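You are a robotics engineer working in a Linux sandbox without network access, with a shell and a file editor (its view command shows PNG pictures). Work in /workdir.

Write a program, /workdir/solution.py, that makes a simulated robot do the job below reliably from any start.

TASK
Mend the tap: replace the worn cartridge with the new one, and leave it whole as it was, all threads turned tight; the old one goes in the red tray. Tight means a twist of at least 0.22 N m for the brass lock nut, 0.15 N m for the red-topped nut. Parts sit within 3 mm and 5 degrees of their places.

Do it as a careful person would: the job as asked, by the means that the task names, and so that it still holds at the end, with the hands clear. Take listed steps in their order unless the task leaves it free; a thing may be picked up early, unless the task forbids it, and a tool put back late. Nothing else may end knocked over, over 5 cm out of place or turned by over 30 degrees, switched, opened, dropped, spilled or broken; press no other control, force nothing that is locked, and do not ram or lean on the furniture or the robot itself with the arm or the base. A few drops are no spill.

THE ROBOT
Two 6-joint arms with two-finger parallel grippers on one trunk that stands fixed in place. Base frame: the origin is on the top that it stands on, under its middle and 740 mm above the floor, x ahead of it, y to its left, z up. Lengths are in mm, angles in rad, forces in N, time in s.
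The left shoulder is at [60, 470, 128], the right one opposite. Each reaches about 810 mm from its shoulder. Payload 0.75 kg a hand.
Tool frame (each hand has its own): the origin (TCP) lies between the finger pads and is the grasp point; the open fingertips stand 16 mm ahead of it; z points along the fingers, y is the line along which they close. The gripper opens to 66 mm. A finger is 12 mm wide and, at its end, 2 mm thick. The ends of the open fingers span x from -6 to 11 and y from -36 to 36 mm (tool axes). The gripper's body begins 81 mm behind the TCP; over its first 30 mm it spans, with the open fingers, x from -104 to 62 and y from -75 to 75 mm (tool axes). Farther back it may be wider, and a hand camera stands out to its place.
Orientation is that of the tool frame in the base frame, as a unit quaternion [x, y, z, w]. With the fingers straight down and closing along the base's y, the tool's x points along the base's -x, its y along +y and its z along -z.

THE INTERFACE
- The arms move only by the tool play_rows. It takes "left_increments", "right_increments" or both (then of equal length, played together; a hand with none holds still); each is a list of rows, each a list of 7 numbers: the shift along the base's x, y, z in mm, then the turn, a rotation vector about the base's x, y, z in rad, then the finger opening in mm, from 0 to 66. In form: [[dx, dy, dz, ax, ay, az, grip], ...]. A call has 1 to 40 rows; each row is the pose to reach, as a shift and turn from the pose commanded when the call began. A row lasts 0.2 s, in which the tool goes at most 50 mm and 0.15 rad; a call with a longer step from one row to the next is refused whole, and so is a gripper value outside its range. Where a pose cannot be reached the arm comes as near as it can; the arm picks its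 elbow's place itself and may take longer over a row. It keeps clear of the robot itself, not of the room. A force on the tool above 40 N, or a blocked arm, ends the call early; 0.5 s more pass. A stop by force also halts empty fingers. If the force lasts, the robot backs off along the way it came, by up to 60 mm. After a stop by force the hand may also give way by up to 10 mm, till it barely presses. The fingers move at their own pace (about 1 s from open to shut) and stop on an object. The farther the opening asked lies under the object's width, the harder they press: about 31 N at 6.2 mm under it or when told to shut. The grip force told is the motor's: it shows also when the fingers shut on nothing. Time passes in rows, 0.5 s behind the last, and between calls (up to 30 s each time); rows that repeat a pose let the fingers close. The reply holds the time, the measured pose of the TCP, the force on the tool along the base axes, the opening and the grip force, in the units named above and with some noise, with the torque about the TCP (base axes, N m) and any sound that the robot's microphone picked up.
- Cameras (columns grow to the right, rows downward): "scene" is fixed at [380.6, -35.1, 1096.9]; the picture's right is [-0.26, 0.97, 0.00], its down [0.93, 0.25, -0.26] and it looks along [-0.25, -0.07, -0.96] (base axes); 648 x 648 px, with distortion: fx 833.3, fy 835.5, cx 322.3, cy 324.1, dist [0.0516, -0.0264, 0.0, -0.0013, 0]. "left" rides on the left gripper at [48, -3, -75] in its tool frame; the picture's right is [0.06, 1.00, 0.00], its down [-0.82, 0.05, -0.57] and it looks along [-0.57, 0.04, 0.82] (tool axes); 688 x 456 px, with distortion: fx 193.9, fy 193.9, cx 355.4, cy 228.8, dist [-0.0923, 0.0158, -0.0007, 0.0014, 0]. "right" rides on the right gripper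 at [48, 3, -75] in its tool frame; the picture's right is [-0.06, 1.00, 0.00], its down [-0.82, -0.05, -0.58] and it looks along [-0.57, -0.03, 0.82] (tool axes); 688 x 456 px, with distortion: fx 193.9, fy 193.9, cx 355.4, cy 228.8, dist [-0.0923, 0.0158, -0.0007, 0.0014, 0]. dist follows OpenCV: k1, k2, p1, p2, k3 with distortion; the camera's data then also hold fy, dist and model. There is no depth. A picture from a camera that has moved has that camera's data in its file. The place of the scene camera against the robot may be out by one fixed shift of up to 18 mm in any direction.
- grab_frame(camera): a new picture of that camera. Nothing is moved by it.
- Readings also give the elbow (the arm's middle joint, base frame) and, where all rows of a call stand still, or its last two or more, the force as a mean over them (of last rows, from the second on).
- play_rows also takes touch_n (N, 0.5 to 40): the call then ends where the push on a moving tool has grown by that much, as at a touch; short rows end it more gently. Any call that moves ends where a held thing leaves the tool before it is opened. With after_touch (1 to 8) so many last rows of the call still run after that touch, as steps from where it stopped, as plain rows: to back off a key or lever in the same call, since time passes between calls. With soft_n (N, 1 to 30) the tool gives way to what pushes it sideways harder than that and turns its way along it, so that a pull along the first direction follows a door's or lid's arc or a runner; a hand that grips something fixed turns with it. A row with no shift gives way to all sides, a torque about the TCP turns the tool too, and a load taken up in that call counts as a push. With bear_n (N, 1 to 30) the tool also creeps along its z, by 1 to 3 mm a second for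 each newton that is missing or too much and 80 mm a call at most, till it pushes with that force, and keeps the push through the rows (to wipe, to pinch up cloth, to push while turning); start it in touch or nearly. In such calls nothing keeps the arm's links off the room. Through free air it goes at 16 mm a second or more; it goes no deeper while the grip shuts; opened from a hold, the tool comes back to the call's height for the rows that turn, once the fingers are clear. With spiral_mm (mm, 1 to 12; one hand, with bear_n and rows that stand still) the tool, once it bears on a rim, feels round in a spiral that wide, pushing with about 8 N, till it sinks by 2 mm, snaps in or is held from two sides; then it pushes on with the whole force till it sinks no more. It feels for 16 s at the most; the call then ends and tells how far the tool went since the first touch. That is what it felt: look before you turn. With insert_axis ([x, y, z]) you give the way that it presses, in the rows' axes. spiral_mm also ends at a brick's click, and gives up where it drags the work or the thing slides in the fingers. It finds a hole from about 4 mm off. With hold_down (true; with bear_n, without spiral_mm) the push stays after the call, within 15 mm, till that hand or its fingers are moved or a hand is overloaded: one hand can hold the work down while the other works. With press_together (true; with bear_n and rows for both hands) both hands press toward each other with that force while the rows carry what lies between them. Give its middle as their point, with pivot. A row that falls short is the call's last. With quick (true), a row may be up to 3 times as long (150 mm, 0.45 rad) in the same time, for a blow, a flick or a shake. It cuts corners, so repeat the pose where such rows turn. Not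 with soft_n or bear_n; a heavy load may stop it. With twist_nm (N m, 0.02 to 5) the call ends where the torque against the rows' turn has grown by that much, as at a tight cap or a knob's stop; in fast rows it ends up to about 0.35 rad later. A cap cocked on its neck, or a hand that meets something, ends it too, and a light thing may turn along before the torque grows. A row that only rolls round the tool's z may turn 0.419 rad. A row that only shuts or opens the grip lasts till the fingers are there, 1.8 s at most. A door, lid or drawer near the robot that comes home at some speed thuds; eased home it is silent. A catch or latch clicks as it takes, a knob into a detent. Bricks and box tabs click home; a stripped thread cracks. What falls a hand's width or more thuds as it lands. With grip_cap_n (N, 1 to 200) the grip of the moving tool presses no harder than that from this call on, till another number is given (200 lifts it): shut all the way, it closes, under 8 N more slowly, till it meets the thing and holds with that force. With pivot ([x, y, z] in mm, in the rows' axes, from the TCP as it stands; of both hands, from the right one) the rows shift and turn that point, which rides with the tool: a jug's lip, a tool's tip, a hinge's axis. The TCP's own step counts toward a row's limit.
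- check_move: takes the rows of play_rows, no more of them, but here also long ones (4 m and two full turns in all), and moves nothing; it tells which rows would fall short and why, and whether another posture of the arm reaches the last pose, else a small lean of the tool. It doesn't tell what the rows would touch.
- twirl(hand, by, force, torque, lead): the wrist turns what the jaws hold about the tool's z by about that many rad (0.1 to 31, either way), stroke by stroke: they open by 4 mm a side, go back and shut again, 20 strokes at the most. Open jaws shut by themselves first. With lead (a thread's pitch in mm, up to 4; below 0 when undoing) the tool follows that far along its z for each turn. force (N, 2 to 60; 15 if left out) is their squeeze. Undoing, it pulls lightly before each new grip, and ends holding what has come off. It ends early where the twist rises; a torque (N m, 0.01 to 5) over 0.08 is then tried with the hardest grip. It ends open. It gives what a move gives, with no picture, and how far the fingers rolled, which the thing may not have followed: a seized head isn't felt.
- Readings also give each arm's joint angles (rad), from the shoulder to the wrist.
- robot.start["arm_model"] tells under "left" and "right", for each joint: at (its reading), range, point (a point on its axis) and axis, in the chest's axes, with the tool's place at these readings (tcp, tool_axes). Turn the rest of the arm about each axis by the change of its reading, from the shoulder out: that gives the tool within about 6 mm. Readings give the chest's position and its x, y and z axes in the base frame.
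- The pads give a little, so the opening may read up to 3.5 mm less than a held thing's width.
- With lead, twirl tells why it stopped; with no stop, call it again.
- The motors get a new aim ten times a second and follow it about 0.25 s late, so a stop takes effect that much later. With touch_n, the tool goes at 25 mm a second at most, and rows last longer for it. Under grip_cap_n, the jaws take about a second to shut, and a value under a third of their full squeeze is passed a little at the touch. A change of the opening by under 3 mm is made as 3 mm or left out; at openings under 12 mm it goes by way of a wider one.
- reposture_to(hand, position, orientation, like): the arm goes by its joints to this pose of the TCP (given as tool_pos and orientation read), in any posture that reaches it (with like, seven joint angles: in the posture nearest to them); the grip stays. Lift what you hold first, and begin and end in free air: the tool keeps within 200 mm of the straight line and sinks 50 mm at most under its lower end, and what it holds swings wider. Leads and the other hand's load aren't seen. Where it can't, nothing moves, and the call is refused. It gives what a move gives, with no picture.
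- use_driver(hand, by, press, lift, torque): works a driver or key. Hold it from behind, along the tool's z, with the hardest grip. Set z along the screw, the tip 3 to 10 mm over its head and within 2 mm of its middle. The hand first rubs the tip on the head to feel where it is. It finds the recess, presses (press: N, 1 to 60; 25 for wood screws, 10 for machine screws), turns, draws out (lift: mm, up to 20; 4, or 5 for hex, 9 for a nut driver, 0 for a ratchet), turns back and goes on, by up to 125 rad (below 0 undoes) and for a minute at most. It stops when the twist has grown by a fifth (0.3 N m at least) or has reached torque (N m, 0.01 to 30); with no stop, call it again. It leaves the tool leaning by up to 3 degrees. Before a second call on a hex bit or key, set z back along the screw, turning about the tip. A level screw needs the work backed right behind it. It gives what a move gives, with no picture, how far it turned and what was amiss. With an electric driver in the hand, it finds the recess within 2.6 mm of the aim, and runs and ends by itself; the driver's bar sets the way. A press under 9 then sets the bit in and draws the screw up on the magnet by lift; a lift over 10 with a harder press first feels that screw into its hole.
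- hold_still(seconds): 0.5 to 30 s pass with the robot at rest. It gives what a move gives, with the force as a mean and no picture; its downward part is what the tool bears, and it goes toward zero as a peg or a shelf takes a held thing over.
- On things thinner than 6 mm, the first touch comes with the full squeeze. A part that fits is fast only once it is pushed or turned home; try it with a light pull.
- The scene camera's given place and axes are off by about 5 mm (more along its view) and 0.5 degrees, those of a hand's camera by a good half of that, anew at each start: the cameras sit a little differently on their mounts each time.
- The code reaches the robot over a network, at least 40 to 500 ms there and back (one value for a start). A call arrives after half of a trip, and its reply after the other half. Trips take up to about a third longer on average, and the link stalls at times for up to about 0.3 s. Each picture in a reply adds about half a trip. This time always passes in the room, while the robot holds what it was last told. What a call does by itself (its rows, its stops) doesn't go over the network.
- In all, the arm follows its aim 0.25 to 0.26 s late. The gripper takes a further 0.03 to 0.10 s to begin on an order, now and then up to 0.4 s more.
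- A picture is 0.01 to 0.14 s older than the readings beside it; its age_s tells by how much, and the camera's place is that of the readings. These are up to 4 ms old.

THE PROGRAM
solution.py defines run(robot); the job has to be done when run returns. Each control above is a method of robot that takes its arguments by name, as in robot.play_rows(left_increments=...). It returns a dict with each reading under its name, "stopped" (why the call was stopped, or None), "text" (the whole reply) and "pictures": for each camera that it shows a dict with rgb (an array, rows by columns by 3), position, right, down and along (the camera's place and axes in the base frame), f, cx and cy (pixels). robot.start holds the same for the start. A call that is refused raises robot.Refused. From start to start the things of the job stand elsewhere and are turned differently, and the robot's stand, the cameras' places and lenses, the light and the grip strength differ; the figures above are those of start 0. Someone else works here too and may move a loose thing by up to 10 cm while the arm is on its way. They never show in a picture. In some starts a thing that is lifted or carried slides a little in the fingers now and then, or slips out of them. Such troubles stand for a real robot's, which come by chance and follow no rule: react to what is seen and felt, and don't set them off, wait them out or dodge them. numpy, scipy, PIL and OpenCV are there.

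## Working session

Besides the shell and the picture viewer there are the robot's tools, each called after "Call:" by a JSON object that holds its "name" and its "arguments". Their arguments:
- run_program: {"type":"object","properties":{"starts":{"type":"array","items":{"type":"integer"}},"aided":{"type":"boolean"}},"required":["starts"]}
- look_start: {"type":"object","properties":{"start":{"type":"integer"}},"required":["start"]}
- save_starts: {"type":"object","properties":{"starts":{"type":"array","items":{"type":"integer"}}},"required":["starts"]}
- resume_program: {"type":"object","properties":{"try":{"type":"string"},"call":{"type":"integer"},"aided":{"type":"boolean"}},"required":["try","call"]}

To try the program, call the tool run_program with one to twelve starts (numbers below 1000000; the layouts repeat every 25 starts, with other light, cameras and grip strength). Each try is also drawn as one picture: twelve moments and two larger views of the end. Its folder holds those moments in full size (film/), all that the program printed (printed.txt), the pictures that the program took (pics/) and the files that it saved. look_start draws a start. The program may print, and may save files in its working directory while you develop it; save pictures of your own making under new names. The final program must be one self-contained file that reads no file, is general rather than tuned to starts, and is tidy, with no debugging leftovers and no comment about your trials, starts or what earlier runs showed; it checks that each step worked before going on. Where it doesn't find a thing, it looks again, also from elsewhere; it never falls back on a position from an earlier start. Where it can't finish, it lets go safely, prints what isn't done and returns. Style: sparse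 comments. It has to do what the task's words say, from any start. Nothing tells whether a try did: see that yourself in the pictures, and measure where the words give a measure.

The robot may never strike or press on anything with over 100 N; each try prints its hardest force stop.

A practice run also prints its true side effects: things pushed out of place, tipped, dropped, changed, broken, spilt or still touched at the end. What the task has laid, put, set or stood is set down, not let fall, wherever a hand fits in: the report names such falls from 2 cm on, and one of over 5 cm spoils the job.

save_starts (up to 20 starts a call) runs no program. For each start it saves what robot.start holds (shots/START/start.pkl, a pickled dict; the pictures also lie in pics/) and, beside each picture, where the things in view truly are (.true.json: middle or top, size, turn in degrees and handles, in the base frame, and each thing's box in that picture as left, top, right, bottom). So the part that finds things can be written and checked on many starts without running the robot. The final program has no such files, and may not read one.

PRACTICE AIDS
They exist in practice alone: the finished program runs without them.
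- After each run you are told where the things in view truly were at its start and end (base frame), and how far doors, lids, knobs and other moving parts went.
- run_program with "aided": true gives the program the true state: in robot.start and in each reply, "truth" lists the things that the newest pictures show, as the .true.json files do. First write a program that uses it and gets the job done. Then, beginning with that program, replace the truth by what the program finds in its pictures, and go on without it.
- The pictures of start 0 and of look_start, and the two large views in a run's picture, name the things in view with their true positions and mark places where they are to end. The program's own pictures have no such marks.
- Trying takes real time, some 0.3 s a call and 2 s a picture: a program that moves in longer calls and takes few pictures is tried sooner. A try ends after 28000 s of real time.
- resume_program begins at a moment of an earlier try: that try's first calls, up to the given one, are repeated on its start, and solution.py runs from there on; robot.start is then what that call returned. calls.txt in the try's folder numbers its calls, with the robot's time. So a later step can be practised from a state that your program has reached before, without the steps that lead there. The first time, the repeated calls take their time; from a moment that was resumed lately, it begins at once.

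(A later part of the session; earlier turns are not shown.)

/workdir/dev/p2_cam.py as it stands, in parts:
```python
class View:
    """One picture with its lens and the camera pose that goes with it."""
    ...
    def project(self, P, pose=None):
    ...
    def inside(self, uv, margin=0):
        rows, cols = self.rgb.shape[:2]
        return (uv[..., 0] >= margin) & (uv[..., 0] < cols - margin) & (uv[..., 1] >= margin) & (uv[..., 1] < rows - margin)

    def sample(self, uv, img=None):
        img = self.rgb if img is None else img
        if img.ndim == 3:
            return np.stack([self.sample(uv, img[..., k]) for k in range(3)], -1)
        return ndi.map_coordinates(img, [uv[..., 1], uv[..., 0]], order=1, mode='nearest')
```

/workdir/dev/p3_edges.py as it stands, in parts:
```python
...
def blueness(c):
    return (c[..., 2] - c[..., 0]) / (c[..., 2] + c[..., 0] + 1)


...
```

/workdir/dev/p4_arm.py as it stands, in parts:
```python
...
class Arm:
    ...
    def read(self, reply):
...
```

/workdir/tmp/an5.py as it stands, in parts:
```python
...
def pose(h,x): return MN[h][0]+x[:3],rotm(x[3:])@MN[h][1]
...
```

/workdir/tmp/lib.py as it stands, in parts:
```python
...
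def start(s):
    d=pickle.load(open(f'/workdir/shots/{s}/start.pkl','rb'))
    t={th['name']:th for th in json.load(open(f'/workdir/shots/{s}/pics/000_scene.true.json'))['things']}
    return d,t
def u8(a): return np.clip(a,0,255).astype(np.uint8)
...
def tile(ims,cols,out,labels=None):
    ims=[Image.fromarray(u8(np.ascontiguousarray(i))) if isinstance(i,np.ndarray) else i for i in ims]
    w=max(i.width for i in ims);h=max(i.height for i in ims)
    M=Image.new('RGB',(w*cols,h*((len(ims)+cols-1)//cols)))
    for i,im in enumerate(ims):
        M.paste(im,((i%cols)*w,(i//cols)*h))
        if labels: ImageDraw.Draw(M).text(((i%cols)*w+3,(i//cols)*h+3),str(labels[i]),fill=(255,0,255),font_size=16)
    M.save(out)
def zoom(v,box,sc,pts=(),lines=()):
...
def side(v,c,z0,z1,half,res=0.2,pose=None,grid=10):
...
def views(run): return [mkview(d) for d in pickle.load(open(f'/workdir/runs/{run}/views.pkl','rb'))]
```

```bash
cd /workdir && cut -c1-200 runs/026_start0/printed.txt | sed 's/t=[0-9.]* //; s/gf=[0-9.]* //'
```

```text
[ 128.73 -109.8    13.5 ] 32
[ 129.28 -109.87   13.5 ] 31
[ 130.28 -109.88   13.5 ] 28
#681 at nut         p=[ 130.25 -110.38   18.79] tilt=[-0.03 -0.22] yaw=0.4 open=40.3 F=[0.33 2.17 3.47] M=[-0.14, 0.04, -0.11] dev=[-5.  6.  8.  1. -3. -3.] 
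#682 closed         p=[ 130.37 -108.79   18.42] tilt=[0.09 0.23] yaw=0.3 open=23.2 F=[1.86 4.78 4.53] M=[-0.04, 0.05, 0.02] dev=[-6.  5.  7. -1.  6. -4.] 
SAVED s0 at call 687
#692 hover (3, 0)   p=[  3.18  -0.08 190.  ] tilt=[ 0.02 -0.13] yaw=85.9 open=23.2 F=[ 1.51 10.29  2.65] M=[-0.14, 0.12, -0.15] dev=[  4. -11.   8.  -1.  -2.  -7.] 
#693 down           p=[  3.21   0.   181.6 ] tilt=[0.03 0.04] yaw=86.2 open=23.2 F=[ 0.82  3.27 11.11] M=[-0.18, 0.05, -0.02] dev=[ 3. 16. 19.  1. -7. -1.] 
#696 hover (0, -2)  p=[ -0.08  -2.09 190.77] tilt=[-0.05  0.1 ] yaw=85.8 open=23.2 F=[-2.16 -9.61 -4.32] M=[0.14, 0.03, -0.14] dev=[-6.  6. -9. -1.  2. -7.] 
#697 down           p=[  0.74  -0.74 178.08] tilt=[0.04 0.34] yaw=85.7 open=23.2 F=[-0.54  2.53  4.29] M=[-0.08, -0.02, -0.05] dev=[-5.  7.  8. -0.  1. -6.] 
#698 hover (0, 0)   p=[  0.2   -0.26 189.31] tilt=[-0.06 -0.21] yaw=86.1 open=23.2 F=[ -0.44 -10.51  -4.8 ] M=[0.14, 0.02, -0.05] dev=[ 6.  4. -9. -1.  1. -3.] 
#699 down           p=[  0.13   0.24 177.48] tilt=[0.19 0.02] yaw=86.2 open=23.2 F=[1.09 2.21 4.3 ] M=[-0.14, -0.05, 0.09] dev=[ 5.  7.  7.  2. -1.  7.] 
#700 down           p=[  0.14   0.49 172.8 ] tilt=[ 0.11 -0.06] yaw=86.1 open=23.2 F=[-0.22  5.58  8.38] M=[-0.15, -0.16, 0.01] dev=[-6.  9. 14.  3. -3.  5.] 
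SAVED s1 at call 701
#702 turned 2.6     p=[  0.24   0.31 172.42] tilt=[ 0.   -0.52] yaw=-63.1 open=23.2 F=[-0.58 -5.97 -0.49] M=[0.11, 0.18, 0.12] dev=[ -5.   4.  20.   2. -12.   2.] 
#708 regrip         p=[  0.46  -0.1  172.88] tilt=[0.13 0.42] yaw=85.9 open=23.2 F=[ 0.89  6.95 10.4 ] M=[-0.3, -0.04, -0.14] dev=[ 1. 10.  8.  1. -3. -4.] 
#709 turned 5.2     p=[  0.36   0.39 172.38] tilt=[0.25 0.55] yaw=-62.8 open=23.2 F=[-0.1  -3.2   4.53] M=[0.1, -0.13, 0.13] dev=[-0.  9.  7.  3.  1. 10.] 
#715 regrip         p=[  0.35  -0.17 171.72] tilt=[-0.13  0.03] yaw=86.0 open=23.2 F=[-0.22  4.53  9.99] M=[-0.33, -0.12, -0.08] dev=[-3.  7. 11. -0. -6. -4.] 
#716 turned 7.8     p=[  0.05   0.83 171.44] tilt=[-0.18  0.28] yaw=-62.8 open=23.2 F=[0.12 3.87 8.8 ] M=[-0.24, 0.12, 0.12] dev=[-3.  7. 11. -1. -1. 10.] 
#722 regrip         p=[  0.35   0.02 172.22] tilt=[-0.06 -0.22] yaw=85.8 open=23.2 F=[ 0.26 -2.79  5.31] M=[0.12, -0.04, 0.05] dev=[ 6.  7. 11.  0. -6.  3.] 
#723 turned 10.4    p=[  0.15   0.32 171.62] tilt=[-0.09  0.21] yaw=-63.1 open=23.2 F=[1.83 5.22 8.63] M=[0.02, 0.12, 0.16] dev=[ 6. 11.  4. -1.  5.  8.] 
#729 regrip         p=[  0.34   0.82 171.93] tilt=[-0.05 -0.22] yaw=86.0 open=23.5 F=[ 0.76 -1.5   5.21] M=[0.05, 0.26, 0.17] dev=[ 5.  7. 12. -1. -6.  6.] 
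#730 turned 13.0    p=[  0.45  -0.08 171.5 ] tilt=[ 0.09 -0.16] yaw=-63.0 open=23.5 F=[1.52 4.54 7.83] M=[-0.25, 0.17, 0.16] dev=[ 4. 11.  5.  1. -2.  5.] 
#736 regrip         p=[  0.46  -0.08 171.3 ] tilt=[0.04 0.02] yaw=86.1 open=23.2 F=[0.36 1.42 8.13] M=[-0.06, -0.11, -0.04] dev=[-1.  9.  9.  1. -3. -3.] 
#737 turned 15.6    p=[  0.25   0.43 170.82] tilt=[-0.05  0.06] yaw=-62.8 open=23.2 F=[0.67 5.51 8.17] M=[-0.14, 0.03, 0.14] dev=[-1.  8. 10. -1. -2.  8.] 
#743 regrip         p=[  0.56  -0.99 171.97] tilt=[ 0.19 -0.31] yaw=86.0 open=23.2 F=[1.51 2.9  9.19] M=[-0.21, 0.05, -0.06] dev=[ 6.  7. 11.  1. -6. -2.] 
#744 turned 17.8    p=[ -0.65   0.98 171.4 ] tilt=[0.12 0.32] yaw=-39.6 open=23.2 F=[1.05 2.92 6.84] M=[0.13, 0.03, 0.19] dev=[ 3.  8.  8. -1.  7. 13.] 
#750 regrip         p=[  0.44   0.82 172.02] tilt=[0.04 0.02] yaw=86.1 open=23.2 F=[-0.1   3.01  7.71] M=[-0.11, -0.17, -0.07] dev=[-3.  6. 13.  0. -8. -3.] 
#751 turned 18.9    p=[  0.65   0.53 171.82] tilt=[-0.07  0.21] yaw=22.8 open=23.2 F=[-1.2 -5.7 -0.9] M=[0.2, -0.03, -0.26] dev=[ -3.   6.  -3.  -0.   3. -13.] stopped in row 20 (righ
SAVED s2 at call 752
#753 tighten        p=[  0.65   0.53 171.82] tilt=[-0.07  0.21] yaw=23.0 open=23.2 F=[-1.29 -5.56 -0.06] M=[0.27, -0.03, -0.2] dev=[-3.  6. -3. -0.  3. -5.] 
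#754 tighten        p=[  0.65   0.53 171.82] tilt=[-0.07  0.21] yaw=23.0 open=23.2 F=[-0.05  1.89  1.77] M=[-0.12, -0.04, -0.03] dev=[-3.  6. -3. -0.  3.  1.] 
#755 tighten        p=[  0.65   0.53 171.82] tilt=[-0.07  0.21] yaw=23.0 open=23.2 F=[0.28 2.31 1.34] M=[-0.2, 0.01, 0.15] dev=[-3.  6. -3. -0.  3.  7.] 
#756 tighten        p=[  0.65   0.53 171.82] tilt=[-0.07  0.21] yaw=23.0 open=23.2 F=[0.55 2.04 1.36] M=[-0.19, -0.01, 0.16] dev=[-3.  6. -3. -0.  3. 13.] 
#757 tighten        p=[  0.65   0.53 171.82] tilt=[-0.07  0.2 ] yaw=22.5 open=23.2 F=[0.65 3.18 2.32] M=[-0.22, 0.02, 0.29] dev=[-3.  6. -3. -0.  2. 11.] 
#758 tighten        p=[  0.65   0.43 171.83] tilt=[-0.09  0.31] yaw=21.9 open=23.2 F=[-0.02 -4.71  0.05] M=[0.04, -0.03, 0.21] dev=[-3.  8. -5. -1.  5.  7.] 
#759 tighten        p=[  0.65   0.43 171.82] tilt=[-0.05  0.08] yaw=21.8 open=23.2 F=[0.6  1.02 0.88] M=[-0.11, 0.11, 0.2] dev=[-4.  5. -1.  0. -0. 11.] 
#760 tighten        p=[  0.65   0.53 171.83] tilt=[-0.07  0.18] yaw=21.3 open=23.2 F=[1.33 5.05 4.59] M=[-0.12, 0.08, 0.25] dev=[-3.  6. -3. -0.  2.  9.] 
#761 tighten        p=[  0.65   0.43 171.83] tilt=[-0.1  0.3] yaw=21.3 open=23.2 F=[1.22 5.25 4.11] M=[-0.38, 0.02, 0.22] dev=[-3.  8. -5. -1.  5. 15.] 
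#762 tighten        p=[  0.65   0.42 171.81] tilt=[0.04 0.19] yaw=20.8 open=23.2 F=[ 0.31 -4.37 -0.08] M=[0.13, 0.08, 0.23] dev=[-4.  7. -3.  2.  3. 10.] 
#763 tighten        p=[  0.55   0.42 171.81] tilt=[0.03 0.19] yaw=20.4 open=23.2 F=[ 0.3  -2.27  0.13] M=[0.17, 0.07, 0.26] dev=[-4.  6. -3.  1.  2.  9.] 
#764 tighten        p=[  0.65   0.43 171.82] tilt=[-0.08  0.17] yaw=20.3 open=23.2 F=[ 0.08 -0.26 -0.33] M=[0.07, 0.05, 0.19] dev=[-3.  6. -3. -0.  2. 15.] 
#765 tighten        p=[  0.55   0.42 171.81] tilt=[0.03 0.18] yaw=19.9 open=23.2 F=[1.08 6.16 3.2 ] M=[-0.02, 0.02, 0.21] dev=[-4.  6. -3.  1.  2. 13.] 
#766 tighten        p=[  0.65   0.43 171.83] tilt=[-0.08  0.15] yaw=19.6 open=23.2 F=[ 0.31 -1.03 -0.35] M=[0.13, 0.04, 0.28] dev=[-3.  6. -2. -1.  1. 15.] 
#767 tighten        p=[  0.55   0.43 171.83] tilt=[-0.09  0.15] yaw=19.1 open=23.2 F=[ 0.45 -1.53 -0.25] M=[0.15, 0.07, 0.24] dev=[-3.  6. -2. -1.  1. 12.] 
#768 tighten        p=[  0.55   0.43 171.83] tilt=[-0.09  0.14] yaw=18.9 open=23.2 F=[0.98 5.52 2.88] M=[-0.31, -0.04, 0.26] dev=[-3.  6. -2. -1.  1. 14.] 
#769 tighten        p=[  0.65   0.43 171.81] tilt=[-0.    0.24] yaw=17.2 open=23.2 F=[0.61 5.21 4.9 ] M=[-0.26, -0.03, 0.27] dev=[-4.  7. -4.  1.  4. 13.] 
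#770 tighten        p=[  0.65   0.43 171.72] tilt=[-0.02  0.33] yaw=15.5 open=23.2 F=[1.   4.73 4.12] M=[-0.2, 0.06, 0.35] dev=[-4.  8. -6.  0.  6. 15.] 
#771 tighten        p=[  0.65   0.43 171.82] tilt=[-0.02  0.18] yaw=13.8 open=23.2 F=[ 0.23 -3.02  0.01] M=[0.06, 0.09, 0.31] dev=[-4.  6. -3.  1.  2. 15.] 
#772 tighten        p=[  0.55   0.43 171.72] tilt=[-0.03  0.15] yaw=11.7 open=23.2 F=[-0.22 -7.02  0.  ] M=[0.31, 0.02, 0.35] dev=[-4.  6. -3.  1.  2.  8.] 
#773 tighten        p=[  0.45   0.42 171.72] tilt=[-0.04  0.24] yaw=10.6 open=23.2 F=[0.66 1.37 0.69] M=[-0.13, 0.02, 0.35] dev=[-4.  7. -4.  0.  4. 18.] 
#774 tighten        p=[  0.45   0.33 171.72] tilt=[-0.04  0.09] yaw=8.7 open=23.2 F=[0.99 2.02 2.48] M=[-0.22, 0.11, 0.38] dev=[-4.  6. -2.  0.  1. 16.] 
#775 tighten        p=[  0.45   0.32 171.71] tilt=[0.05 0.18] yaw=7.0 open=23.2 F=[1.02 1.74 2.76] M=[-0.12, 0.11, 0.4] dev=[-5.  7. -4.  2.  3. 15.] 
#776 tighten        p=[  0.35   0.31 171.71] tilt=[0.05 0.15] yaw=5.4 open=23.2 F=[0.79 1.79 3.17] M=[-0.19, 0.05, 0.42] dev=[-5.  6. -4.  2.  2. 17.] 
#777 tighten        p=[  0.25   0.31 171.71] tilt=[0.03 0.24] yaw=3.8 open=23.2 F=[ 0.72 -0.19  0.76] M=[-0.26, 0.06, 0.42] dev=[-5.  8. -5.  1.  4. 19.] 
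#778 tighten        p=[  0.05   0.31 171.71] tilt=[0.03 0.09] yaw=1.9 open=23.2 F=[ 0.5  -1.88  0.43] M=[0.23, 0.05, 0.52] dev=[-6.  6. -3.  2.  1. 14.] 
#779 tighten        p=[ -0.05   0.31 171.72] tilt=[-0.1   0.18] yaw=0.5 open=23.2 F=[ 0.66 -1.21  0.07] M=[-0.16, 0.05, 0.48] dev=[-5.  7. -4. -1.  3. 21.] 
#780 tighten        p=[ -0.05   0.21 171.82] tilt=[-0.11  0.15] yaw=-1.4 open=23.5 F=[ 0.34 -1.35  0.24] M=[-0.06, -0.03, 0.46] dev=[-5.  7. -4. -1.  2. 20.] 
#781 tighten        p=[ -0.25   0.21 171.82] tilt=[-0.11  0.12] yaw=-2.8 open=23.2 F=[ 0.23 -1.9   0.23] M=[-0.02, -0.01, 0.41] dev=[-5.  7. -3. -1.  1. 23.] 
#782 tighten        p=[ -0.55   0.3  171.83] tilt=[-0.12  0.2 ] yaw=-4.7 open=23.5 F=[ 0.31 -1.28  0.46] M=[0.03, 0.0, 0.43] dev=[-6.  7. -4. -1.  3. 21.] 
SAVED s3 at call 782
#783 slack          p=[ -0.75   0.29 171.73] tilt=[-0.12  0.2 ] yaw=-4.8 open=23.5 F=[ 0.4 -0.7 -4. ] M=[0.15, -0.07, -0.18] dev=[-0. -2. -1. -0.  0. -2.] 
#784 undo           p=[ -0.75   0.29 171.73] tilt=[-0.12  0.2 ] yaw=-4.7 open=23.5 F=[-0.37 -0.67 -3.61] M=[0.16, -0.1, -0.17] dev=[-0. -2. -1. -0.  0. -5.] 
#785 undo           p=[ -0.75   0.3  171.74] tilt=[-0.24  0.1 ] yaw=-4.2 open=23.5 F=[ 0.03  1.32 -1.96] M=[0.09, -0.06, -0.14] dev=[ 0. -4.  1. -2. -2. -1.] 
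#786 undo           p=[ -0.85   0.3  171.74] tilt=[-0.24  0.1 ] yaw=-4.1 open=23.5 F=[ 0.07  0.37 -2.9 ] M=[0.19, -0.07, -0.13] dev=[ 0. -4.  0. -2. -2. -5.] 
#787 undo           p=[ -0.85   0.2  171.74] tilt=[-0.23  0.11] yaw=-3.7 open=23.5 F=[-0.22 -0.23 -3.93] M=[0.26, -0.06, -0.1] dev=[ 0. -3. -0. -2. -2. -2.] 
#788 undo           p=[ -0.95   0.2  171.74] tilt=[-0.23  0.11] yaw=-3.5 open=23.5 F=[-0.54 -0.14 -3.53] M=[0.1, -0.02, -0.11] dev=[-0. -3. -0. -2. -2. -5.] 
#789 undo           p=[ -0.94   0.18 171.71] tilt=[-0.    0.11] yaw=-3.2 open=23.5 F=[ 0.4   2.74 -1.44] M=[0.07, 0.09, -0.2] dev=[-2. -3. -1.  2. -1. -6.] 
#790 undo           p=[ -0.94   0.18 171.71] tilt=[-0.    0.11] yaw=-3.2 open=23.2 F=[ 0.12  3.38 -1.23] M=[-0.14, 0.09, -0.14] dev=[ -2.  -3.  -1.   2.  -1. -11.] 
#791 undo           p=[ -1.04   0.17 171.71] tilt=[0.   0.12] yaw=-2.6 open=23.2 F=[-0.28 -0.19 -3.66] M=[0.18, -0.02, -0.18] dev=[-2. -3. -1.  2. -1. -6.] 
#792 undo           p=[ -1.04   0.17 171.71] tilt=[0.   0.12] yaw=-2.4 open=23.2 F=[ 0.14  4.91 -0.36] M=[0.09, -0.06, -0.14] dev=[-2. -3. -1.  2. -1. -7.] 
#793 undo           p=[ -1.14   0.18 171.82] tilt=[-0.11  0.13] yaw=-1.9 open=23.2 F=[-0.12  4.65 -0.93] M=[0.11, -0.06, -0.23] dev=[-2. -3. -1.  0. -1. -3.] 
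#794 undo           p=[ -1.14   0.17 171.81] tilt=[0.   0.13] yaw=-1.8 open=23.2 F=[-0.36 -0.27 -3.81] M=[0.26, -0.08, -0.17] dev=[-2. -2. -1.  2. -1. -8.] 
#795 undo           p=[ -1.15   0.18 171.82] tilt=[-0.11  0.03] yaw=-1.5 open=23.2 F=[-0.46 -0.37 -3.73] M=[0.24, -0.05, -0.21] dev=[-2. -4.  1.  0. -4. -6.] 
#796 undo           p=[ -1.54   0.17 171.82] tilt=[-0.1   0.16] yaw=-0.1 open=23.2 F=[ 0.14  2.03 -2.05] M=[0.12, -0.02, -0.3] dev=[ -2.  -2.  -2.   0.  -1. -13.] 
#797 undo           p=[ -1.54   0.17 171.82] tilt=[-0.09  0.08] yaw=1.7 open=23.2 F=[-0.6   0.56 -2.91] M=[0.04, -0.15, -0.3] dev=[ -3.  -3.  -0.   1.  -2. -11.] 
#798 undo           p=[ -1.44   0.17 171.82] tilt=[-0.08  0.11] yaw=3.5 open=23.2 F=[-0.27  1.93 -1.05] M=[-0.06, -0.04, -0.36] dev=[ -2.  -3.  -1.   1.  -2. -11.] 
#799 undo           p=[ -1.44   0.07 171.91] tilt=[-0.07  0.13] yaw=4.9 open=23.2 F=[-1.21 -1.4  -3.94] M=[0.0, -0.07, -0.36] dev=[ -2.  -2.  -1.   1.  -1. -15.] 
```

```bash
cd /workdir && cat > tmp/multi.py <<'E'
exec(open('/workdir/tmp/lib.py').read())
# multi.py cols scale box run:idx,idx ...
cols,sc,box=int(sys.argv[1]),float(sys.argv[2]),eval(sys.argv[3])
ims,labs=[],[]
for a in sys.argv[4:]:
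    r,ii=a.split(':'); r=glob.glob(f'/workdir/runs/{r}*')[0].split('/')[-1]; V=views(r)
    for i in map(int,ii.split(',')): ims.append(zoom(V[i],box,sc)); labs.append(f'{r[:3]}:{i} {V[i].label}')
tile(ims,cols,'/workdir/tmp/a.png',labs)
E
python3 tmp/multi.py 4 2 255,90,455,310 012:7,9 015:1 016:0,1,7,8,10 018:1,2,3,4
```

```text
(no output)
```

View /workdir/tmp/a.png

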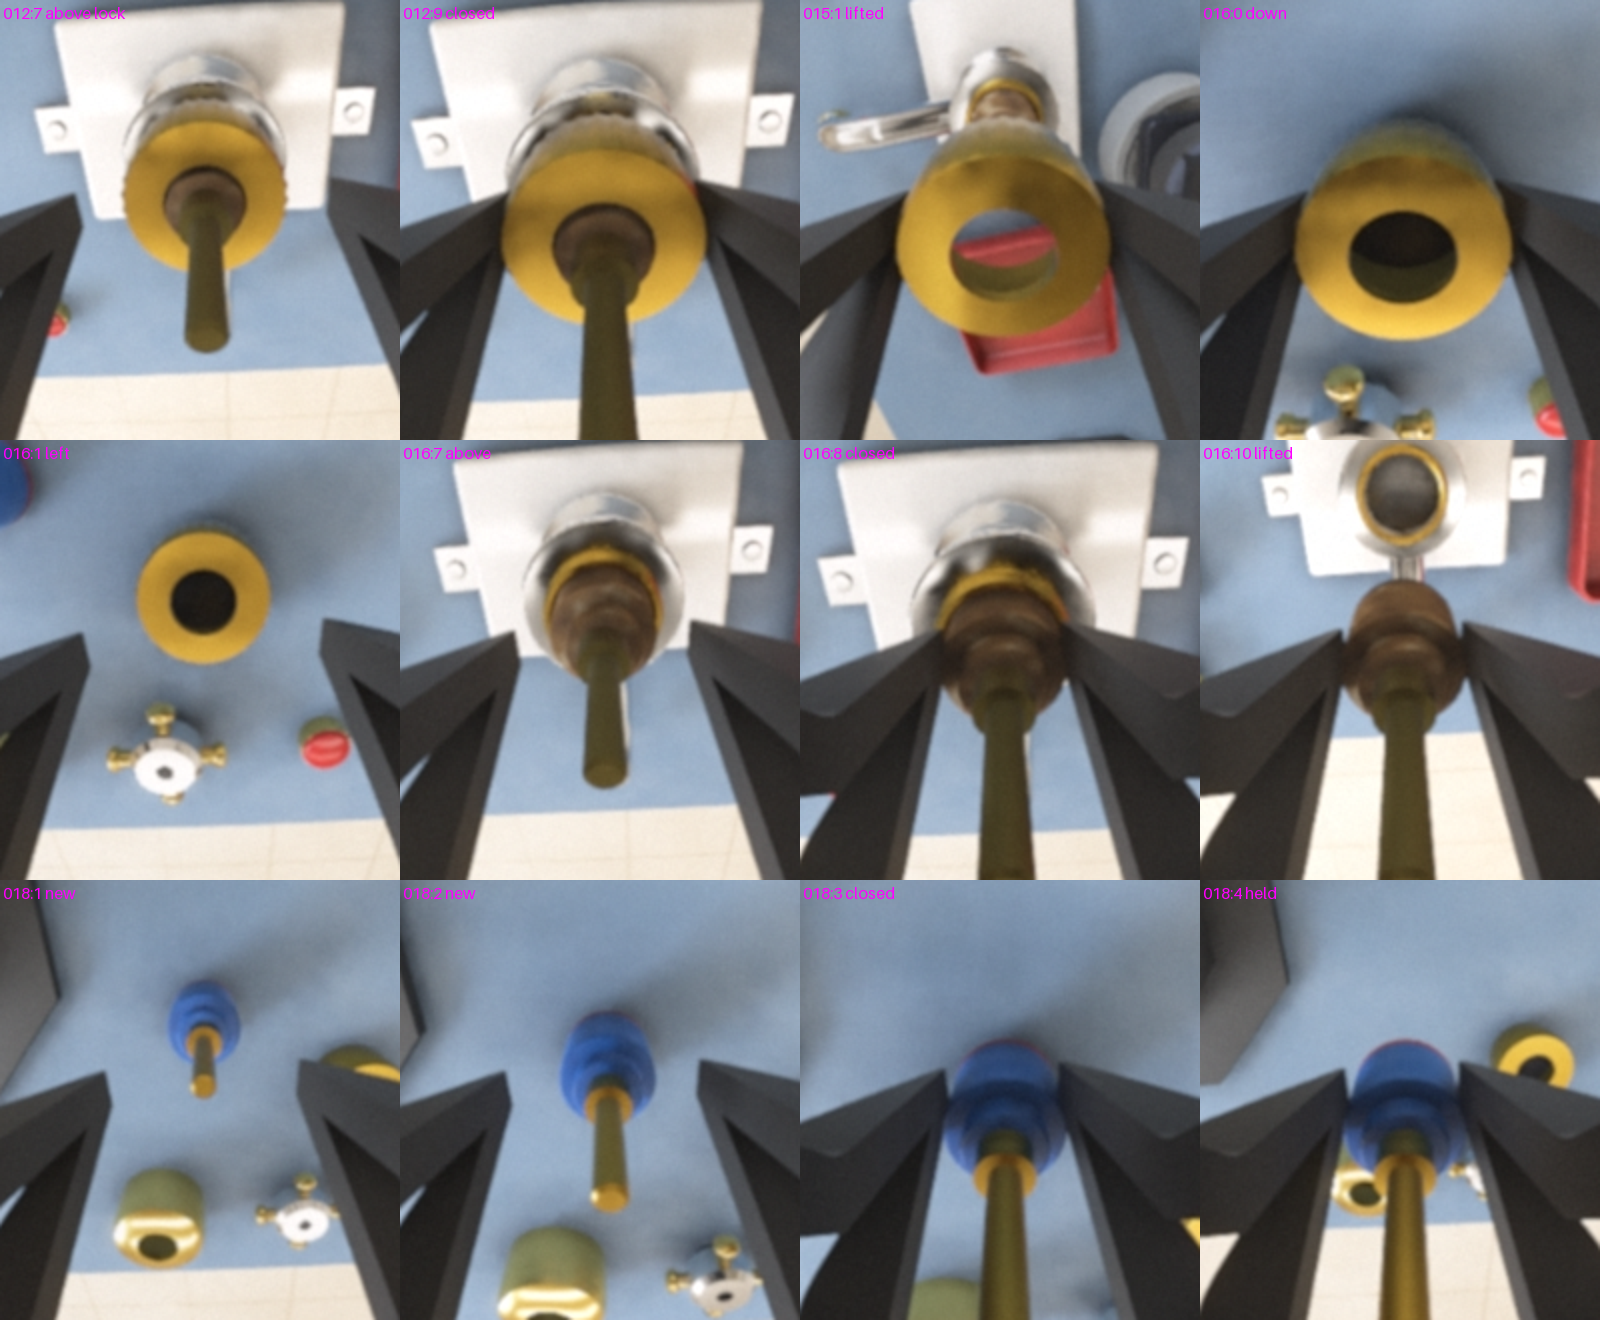

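```bash
cd /workdir && cat > tmp/lay.py <<'E'
exec(open('/workdir/tmp/lib.py').read())
for s in range(25):
    d,t=start(s)
    g=lambda n,k='centre': (np.array(t[n].get(k,t[n].get('top')))[:2] if n in t else None)
    print(s,'tap',g('cross handle'),t.get('cross handle',{}).get('yaw'),'new',g('new cartridge'),'tray',g('scrap tray'),t.get('scrap tray',{}).get('yaw'), 'L',np.round(d['left_tool_pos']),'R',np.round(d['right_tool_pos']))
E
python3 tmp/lay.py; ls runs/026_start0/film
```

```text
0 tap [115. -50.] 90.0 new [ 116. -299.] tray [112. 124.] 96.0 L [396. 470. 287.] R [ 330. -336.  294.]
1 tap [115.   0.] 90.0 new [ 146. -302.] tray [173. 219.] 87.0 L [272. 101. 317.] R [ 262. -121.  293.]
2 tap [115.   0.] 90.0 new [ 174. -120.] tray [123. 220.] 74.0 L [298. 192. 294.] R [278. -76. 292.]
3 tap [115.   0.] 90.0 new [ 140. -160.] tray [ 28. 193.] 109.0 L [312. 168. 293.] R [273. -92. 293.]
4 tap [115.   0.] 90.0 new [  49. -169.] tray [129. 179.] 72.0 L [314. 163. 293.] R [271. -98. 293.]
5 tap [ 115. -100.] 90.0 new [ 188. -200.] tray [175. 149.] 55.0 L [300. 471. 324.] R [ 257. -393.  365.]
6 tap [115.  50.] 90.0 new [ 247. -120.] tray [154. 295.] 98.0 L [308. 387. 295.] R [ 300. -470.  324.]
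7 tap [ 115. -100.] 90.0 new [  19. -153.] tray [183. 135.] 122.0 L [396. 469. 287.] R [ 361. -475.  294.]
8 tap [ 115. -100.] 90.0 new [ 189. -209.] tray [119. 135.] 75.0 L [396. 470. 288.] R [ 267. -361.  295.]
9 tap [115.   0.] 90.0 new [ 175. -191.] tray [145. 185.] 77.0 L [261. 126. 293.] R [ 263. -118.  293.]
10 tap [115. -50.] 90.0 new [ 149. -196.] tray [177. 144.] 106.0 L [285.  47. 295.] R [ 279. -218.  294.]
11 tap [115.   0.] 90.0 new [  99. -284.] tray [118. 247.] 93.0 L [270. 104. 314.] R [ 267. -108.  314.]
12 tap [115. -50.] 90.0 new [ 188. -115.] tray [ 91. 180.] 95.0 L [396. 468. 288.] R [ 318. -272.  294.]
13 tap [115.  50.] 90.0 new [211.   0.] tray [198. 257.] 116.0 L [358. 372. 294.] R [ 300. -471.  324.]
14 tap [115.   0.] 90.0 new [ 234. -137.] tray [167. 210.] 110.0 L [267. 112. 293.] R [273. -92. 293.]
15 tap [115.   0.] 90.0 new [  46. -225.] tray [204. 223.] 80.0 L [276.  85. 292.] R [273. -93. 292.]
16 tap [115.   0.] 90.0 new [209. -81.] tray [111. 244.] 99.0 L [310. 172. 293.] R [277. -79. 292.]
17 tap [ 115. -100.] 90.0 new [ 213. -162.] tray [ 92. 149.] 78.0 L [300. 470. 324.] R [ 332. -401.  330.]
18 tap [ 15. 100.] 90.0 new [142.  37.] tray [112. 272.] 102.0 L [338. 415. 295.] R [ 300. -470.  324.]
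19 tap [115. 100.] 90.0 new [163. -29.] tray [181. 299.] 62.0 L [363. 430. 294.] R [ 396. -472.  288.]
20 tap [115.  50.] 90.0 new [196. -89.] tray [123. 288.] 106.0 L [319. 359. 335.] R [ 300. -470.  324.]
21 tap [ 115. -100.] 90.0 new [ 231. -145.] tray [139. 106.] 89.0 L [396. 469. 287.] R [ 357. -451.  294.]
22 tap [115.  50.] 90.0 new [161. -91.] tray [190. 254.] 61.0 L [299. 293. 294.] R [ 300. -470.  324.]
23 tap [115.   0.] 90.0 new [ 124. -171.] tray [191. 227.] 124.0 L [258. 132. 321.] R [277. -78. 292.]
24 tap [ 115. -100.] 90.0 new [ 279. -139.] tray [132. 154.] 56.0 L [300. 469. 333.] R [ 308. -376.  338.]
00_942s.png
01_992s.png
02_992s.png
03_1046s.png
04_1046s.png
05_1101s.png
06_1101s.png
07_1159s.png
08_1159s.png
09_1221s.png
10_1221s.png
11_1226s.png
```

View /workdir/runs/026_start0/film.png

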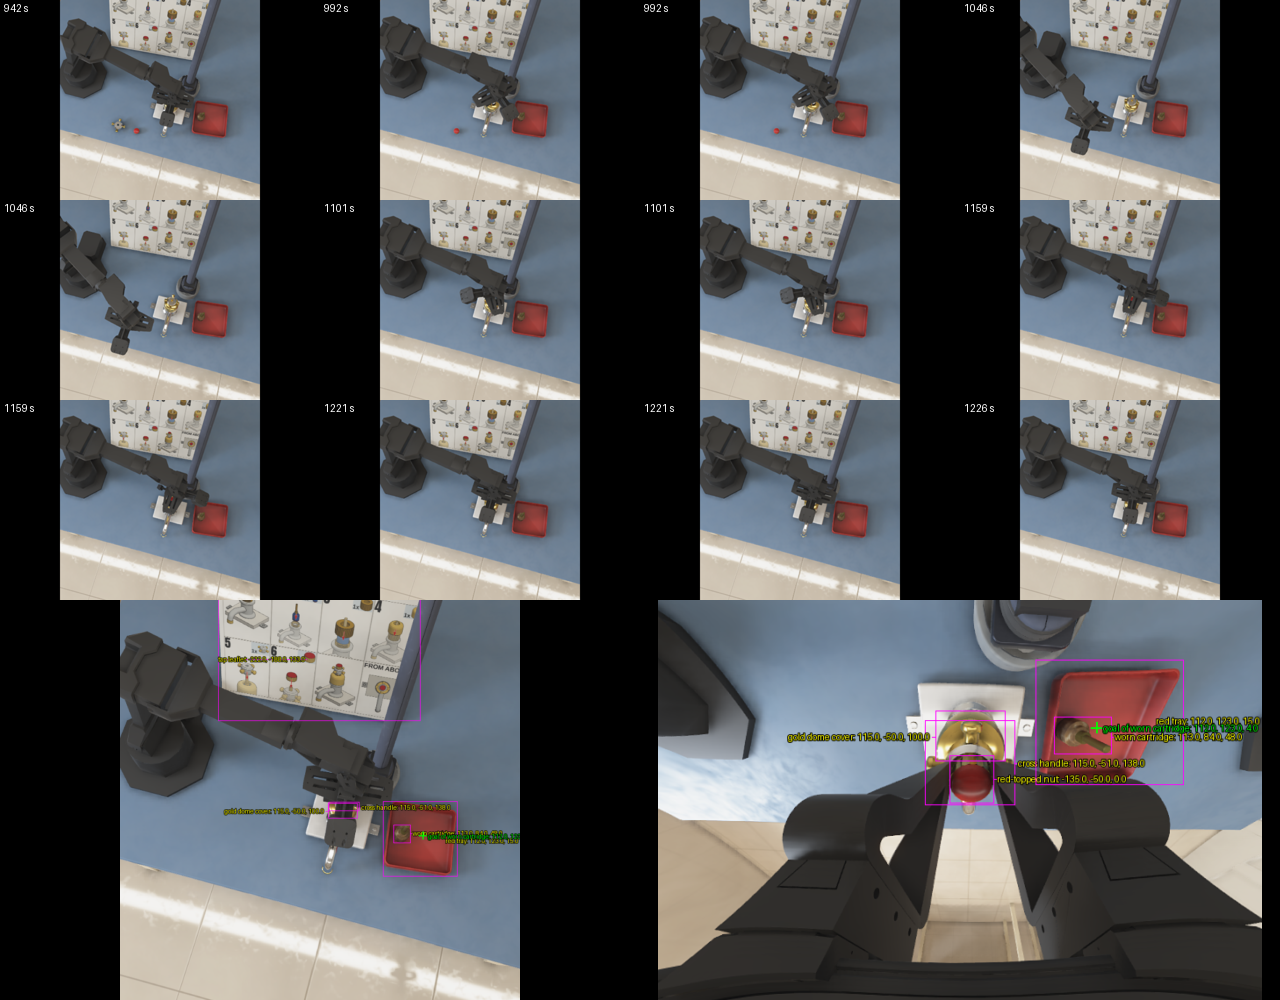

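```bash
cd /workdir && cat > tmp/col.py <<'E'
exec(open('/workdir/tmp/lib.py').read())
ims=[]
for s in range(40):
    d,t=start(s)
    v=View(d['pictures']['scene'])
    c=np.array(t['cross handle']['centre'],float)
    g=np.mgrid[0:200:5,-300:300:5].reshape(2,-1).T
    uv=v.project(np.c_[g,0*g[:,0]]); col=v.sample(uv[v.inside(uv)])
    tb=np.median(col[blueness(col)>0.08],0)
    g=np.mgrid[-45:45:3,-60:60:3].reshape(2,-1).T
    col=v.sample(v.project(np.c_[g+c[:2],0*g[:,0]+13])); pl=col[(abs(blueness(col))<0.12)&(col.sum(1)>tb.sum()*1.05)]
    pl=np.median(pl,0) if len(pl)>30 else np.ones(3)*np.nan
    h=[]
    for hand in ('left','right'):
        w=View(d['pictures'][hand]); col=w.rgb[:150].reshape(-1,3); col=col[blueness(col)>0.08]
        m=np.median(col,0) if len(col) else np.ones(3); h+=list(np.log(m[[0,2]]/m[1]))+[m[1]]
    print(s,'table',tb.round(),np.log(tb[[0,2]]/tb[1]),'plate/table',np.log(pl[[0,2]]/pl[1])-np.log(tb[[0,2]]/tb[1]),np.array(h), v.pose[0].round())
    if s<24: ims.append(Image.fromarray(u8(v.rgb)).resize((324,324)))
tile(ims,6,'/workdir/tmp/a.png',range(24))
E
python3 tmp/col.py
```

```text
0 table [107. 128. 147.] [-0.17  0.14] plate/table [ 0.18 -0.18] [ -0.12   0.11 116.    -0.14   0.14 150.  ] [ 381.  -35. 1097.]
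1 table [110. 125. 139.] [-0.13  0.11] plate/table [ 0.18 -0.18] [ -0.19   0.14 123.    -0.12   0.1  145.  ] [593. 646. 395.]
2 table [101. 123. 146.] [-0.19  0.17] plate/table [ 0.18 -0.18] [ -0.18   0.15 145.    -0.12   0.13 149.  ] [226. 354. 948.]
3 table [ 94. 119. 150.] [-0.24  0.23] plate/table [ 0.18 -0.19] [ -0.16   0.19 145.    -0.15   0.18 130.  ] [266. 189. 978.]
4 table [114. 123. 137.] [-0.08  0.11] plate/table [ 0.16 -0.17] [ -0.1    0.12 160.    -0.08   0.09 134.  ] [226. -92. 984.]
5 table [108. 125. 144.] [-0.15  0.15] plate/table [ 0.17 -0.17] [ -0.12   0.13 148.    -0.18   0.17 139.  ] [ 304.  324. 1068.]
6 table [123. 143. 167.] [-0.15  0.16] plate/table [ 0.18 -0.18] [ -0.1    0.13 120.    -0.13   0.19 128.  ] [ 368. -207. 1070.]
7 table [125. 156. 187.] [-0.22  0.18] plate/table [ 0.19 -0.19] [ -0.19   0.16 162.    -0.2    0.17 168.  ] [ 461.  245. 1091.]
8 table [105. 125. 151.] [-0.17  0.19] plate/table [ 0.18 -0.18] [ -0.13   0.16 161.    -0.13   0.11 136.  ] [ 549.   83. 1464.]
9 table [ 87.  98. 110.] [-0.12  0.12] plate/table [ 0.19 -0.19] [ -0.16   0.13 126.    -0.15   0.13 131.  ] [ 365. -151.  992.]
10 table [117. 129. 145.] [-0.1   0.11] plate/table [ 0.16 -0.17] [ -0.11   0.12 145.    -0.13   0.15 143.  ] [ 248. -272. 1067.]
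11 table [104. 123. 144.] [-0.17  0.15] plate/table [ 0.18 -0.18] [ -0.09   0.12 122.    -0.14   0.15 130.  ] [ 600.   82. 1287.]
12 table [119. 139. 165.] [-0.15  0.17] plate/table [ 0.17 -0.18] [ -0.14   0.19 142.    -0.14   0.18 151.  ] [ 318.   -7. 1076.]
13 table [114. 129. 143.] [-0.12  0.11] plate/table [ 0.17 -0.17] [ -0.13   0.1  135.    -0.09   0.1  139.  ] [ 413. -478. 1362.]
14 table [101. 116. 133.] [-0.14  0.14] plate/table [ 0.18 -0.18] [ -0.17   0.16 144.    -0.13   0.14 123.  ] [ 592.  224. 1288.]
15 table [ 96. 114. 135.] [-0.17  0.17] plate/table [ 0.17 -0.18] [ -0.18   0.16 123.    -0.15   0.17 135.  ] [ 245. -137. 1017.]
16 table [114. 133. 153.] [-0.15  0.14] plate/table [ 0.18 -0.18] [ -0.14   0.13 142.    -0.14   0.11 139.  ] [ 240.   70. 1064.]
17 table [102. 121. 142.] [-0.17  0.15] plate/table [ 0.17 -0.17] [ -0.15   0.14 148.    -0.09   0.12 132.  ] [ 217. -612.  955.]
18 table [115. 135. 159.] [-0.16  0.16] plate/table [ 0.18 -0.18] [ -0.12   0.13 146.    -0.16   0.17 160.  ] [ 322.  -42. 1117.]
19 table [114. 135. 161.] [-0.18  0.18] plate/table [ 0.18 -0.18] [ -0.15   0.17 138.    -0.17   0.17 157.  ] [342. 652. 854.]
20 table [134. 152. 172.] [-0.13  0.12] plate/table [ 0.17 -0.17] [ -0.14   0.11 171.    -0.14   0.09 182.  ] [ 382.   24. 1093.]
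21 table [112. 124. 136.] [-0.1   0.09] plate/table [ 0.17 -0.17] [ -0.09   0.09 121.    -0.16   0.14 124.  ] [ 458.  129. 1473.]
22 table [110. 127. 147.] [-0.15  0.14] plate/table [ 0.18 -0.18] [ -0.16   0.14 146.    -0.14   0.14 105.  ] [ 326.  -20. 1077.]
23 table [121. 134. 155.] [-0.11  0.14] plate/table [ 0.18 -0.18] [ -0.11   0.16 148.    -0.12   0.15 133.  ] [ 533.  -86. 1309.]
24 table [ 98. 110. 120.] [-0.12  0.08] plate/table [ 0.18 -0.18] [ -0.14   0.08 125.    -0.15   0.12 128.  ] [ 327. -194. 1056.]
25 table [114. 133. 147.] [-0.15  0.11] plate/table [ 0.18 -0.18] [ -0.1    0.12 152.    -0.12   0.1  176.  ] [ 399.  -52. 1092.]
26 table [ 99. 121. 142.] [-0.2   0.16] plate/table [ 0.19 -0.2 ] [ -0.11   0.1  109.    -0.16   0.13 119.  ] [365. 152. 980.]
27 table [109. 134. 157.] [-0.2   0.16] plate/table [ 0.18 -0.18] [ -0.13   0.14 138.    -0.19   0.14 151.  ] [235. 361. 944.]
28 table [114. 131. 149.] [-0.14  0.13] plate/table [ 0.18 -0.18] [ -0.15   0.14 140.    -0.09   0.1  148.  ] [ 367.  347. 1286.]
29 table [ 83.  99. 115.] [-0.17  0.15] plate/table [ 0.19 -0.18] [ -0.18   0.15 122.    -0.11   0.14 131.  ] [ 227. -241.  946.]
30 table [128. 143. 163.] [-0.11  0.13] plate/table [ 0.16 -0.17] [ -0.17   0.18 171.    -0.14   0.15 150.  ] [ 307.  172. 1136.]
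31 table [115. 128. 145.] [-0.11  0.13] plate/table [ 0.18 -0.19] [ -0.14   0.14 133.    -0.14   0.14 156.  ] [ 431. -127. 1075.]
32 table [105. 124. 147.] [-0.17  0.17] plate/table [ 0.18 -0.18] [ -0.15   0.18 145.    -0.16   0.16 153.  ] [465. 563. 917.]
33 table [ 97. 116. 136.] [-0.18  0.15] plate/table [ 0.18 -0.18] [ -0.16   0.14 148.    -0.19   0.15 165.  ] [ 537.  322. 1423.]
34 table [ 95. 112. 130.] [-0.17  0.14] plate/table [ 0.18 -0.21] [ -0.18   0.15 144.    -0.16   0.13 156.  ] [ 406. -126.  984.]
35 table [122. 143. 164.] [-0.16  0.14] plate/table [ 0.18 -0.18] [ -0.16   0.14 149.    -0.14   0.15 157.  ] [657. 452. 911.]
36 table [ 92. 106. 124.] [-0.15  0.16] plate/table [ 0.18 -0.18] [ -0.18   0.16 129.    -0.2    0.2  132.  ] [ 311.   80. 1010.]
37 table [100. 113. 131.] [-0.11  0.15] plate/table [ 0.19 -0.19] [ -0.1    0.14 133.    -0.1    0.12 167.  ] [ 394.  342. 1010.]
38 table [105. 134. 157.] [-0.25  0.16] plate/table [ 0.19 -0.17] [ -0.12   0.11 155.    -0.12   0.13 160.  ] [ 462. -529.  914.]
39 table [116. 127. 141.] [-0.09  0.11] plate/table [ 0.18 -0.18] [ -0.13   0.12 162.    -0.14   0.11 166.  ] [ 586.  186. 1295.]
```

View /workdir/tmp/a.png

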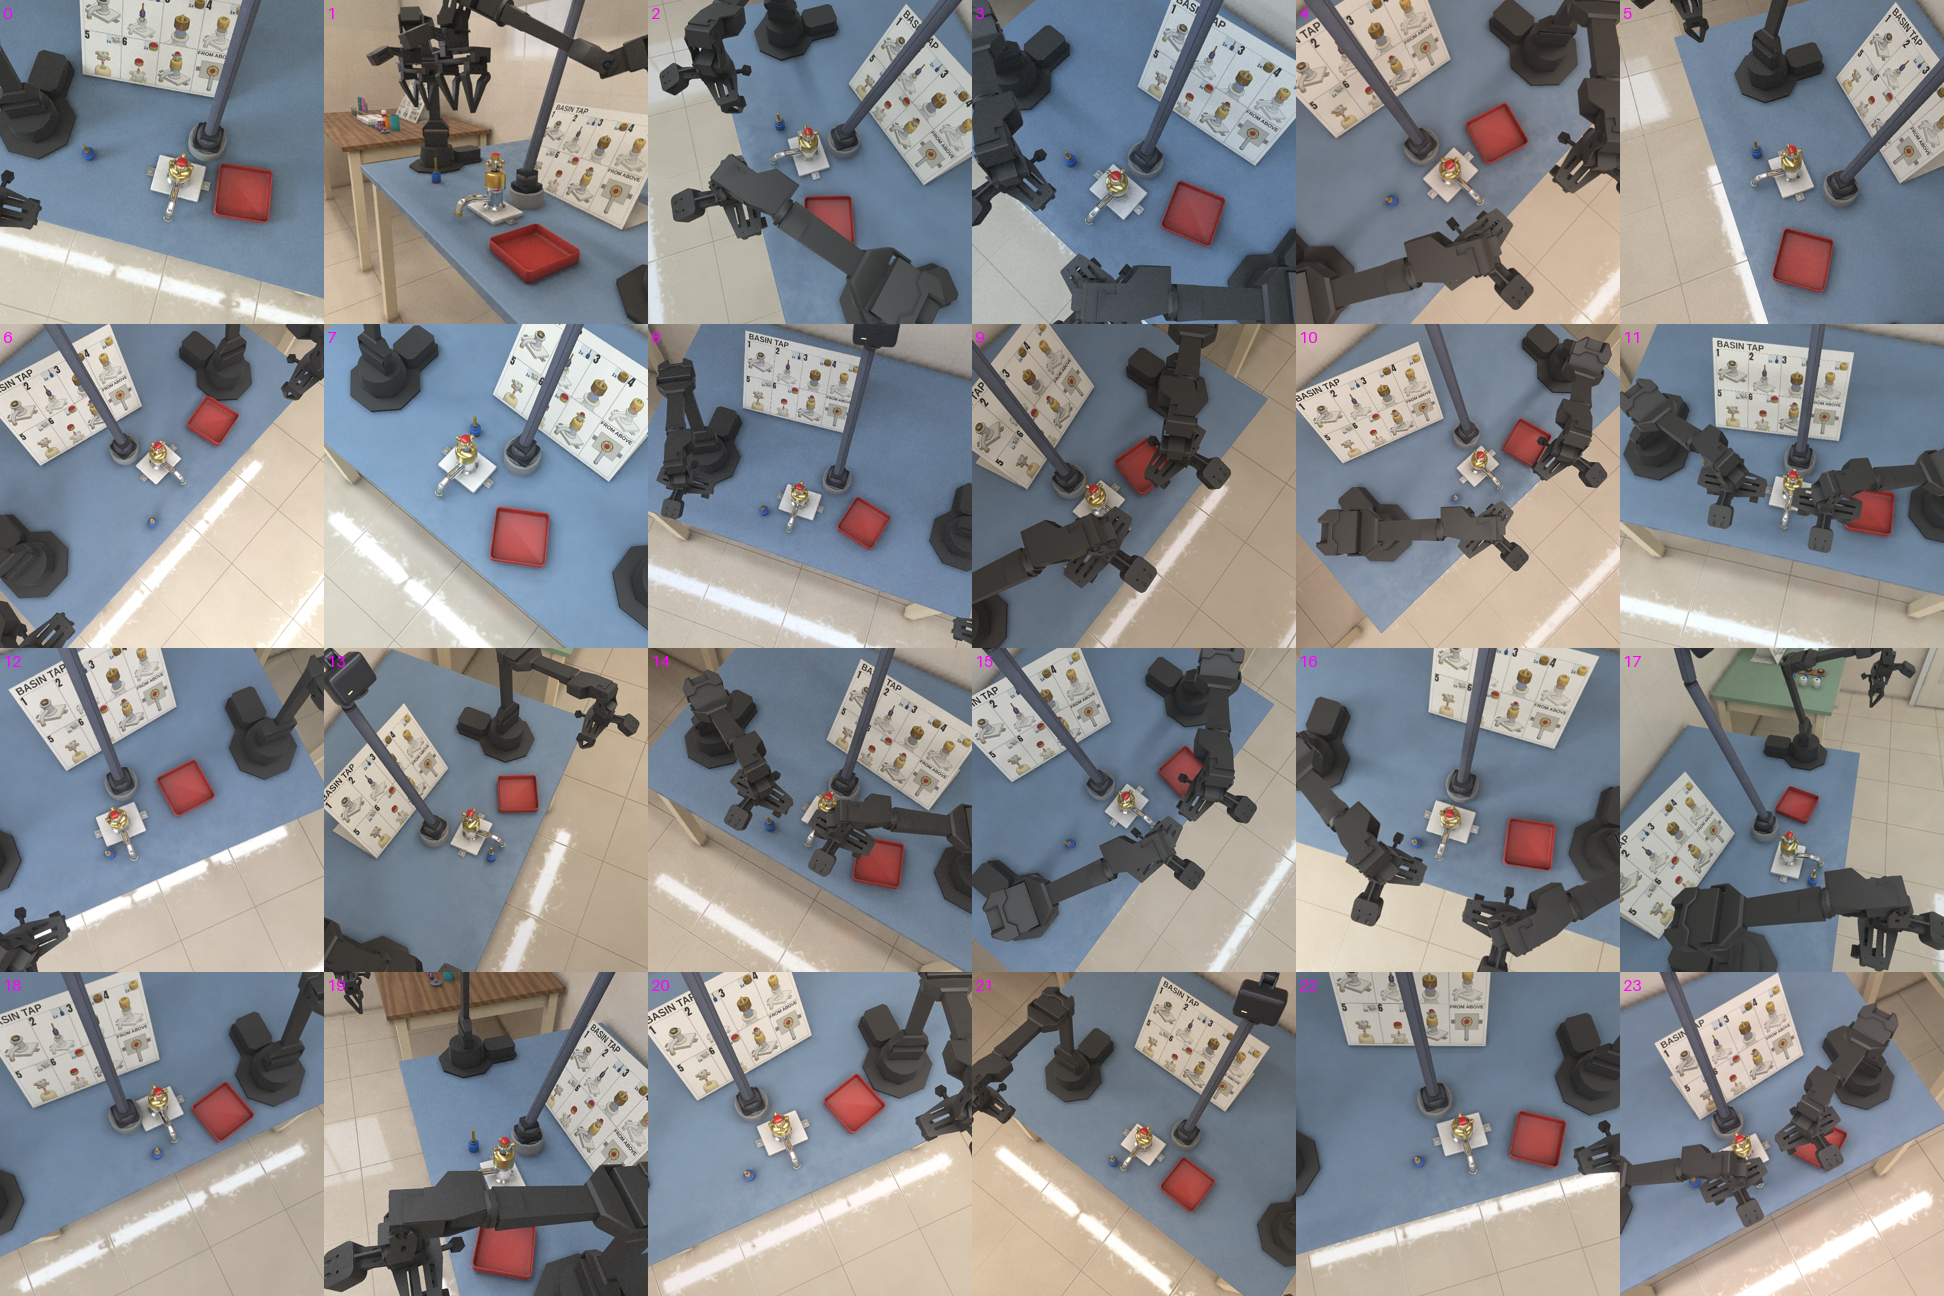

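```bash
cd /workdir && cat > tmp/m1.py <<'E'
exec(open('/workdir/tmp/lib.py').read())
V={k:views(glob.glob(f'/workdir/runs/{k}*')[0].split('/')[-1]) for k in ['010','011','012','016','018','023','024','026']}
ims=[side(V['023'][0],(0,0),60,175,40,res=0.3),
 side(V['011'][5],(0,0),60,175,40,res=0.3),side(V['012'][5],(0,0),60,175,40,res=0.3),side(V['016'][5],(0,0),60,175,40,res=0.3),
 side(V['016'][1],(130.3,-189.2),-25,55,40,res=0.2),side(V['018'][2],(130.3,-189.2),-25,55,40,res=0.2),side(V['018'][2],(130,-280),-25,55,40,res=0.2),side(V['016'][0],(130,-110),-15,25,20,res=0.1,grid=5)]
tile(ims,4,'/workdir/tmp/a.png')
E
python3 tmp/m1.py; python3 - <<'E'
exec(open('/workdir/tmp/lib.py').read())
A=views('024_start0');B=views('026_start0');C=views('010_start0');D=views('023_start0')
tile([zoom(A[5],(295,140,415,260),5),zoom(A[4],(295,110,415,230),5),zoom(C[1],(315,155,395,235),7.5),zoom(D[5],(285,130,425,270),4.28)],2,'/workdir/tmp/z.png')
E
```

```text
(no output)
```

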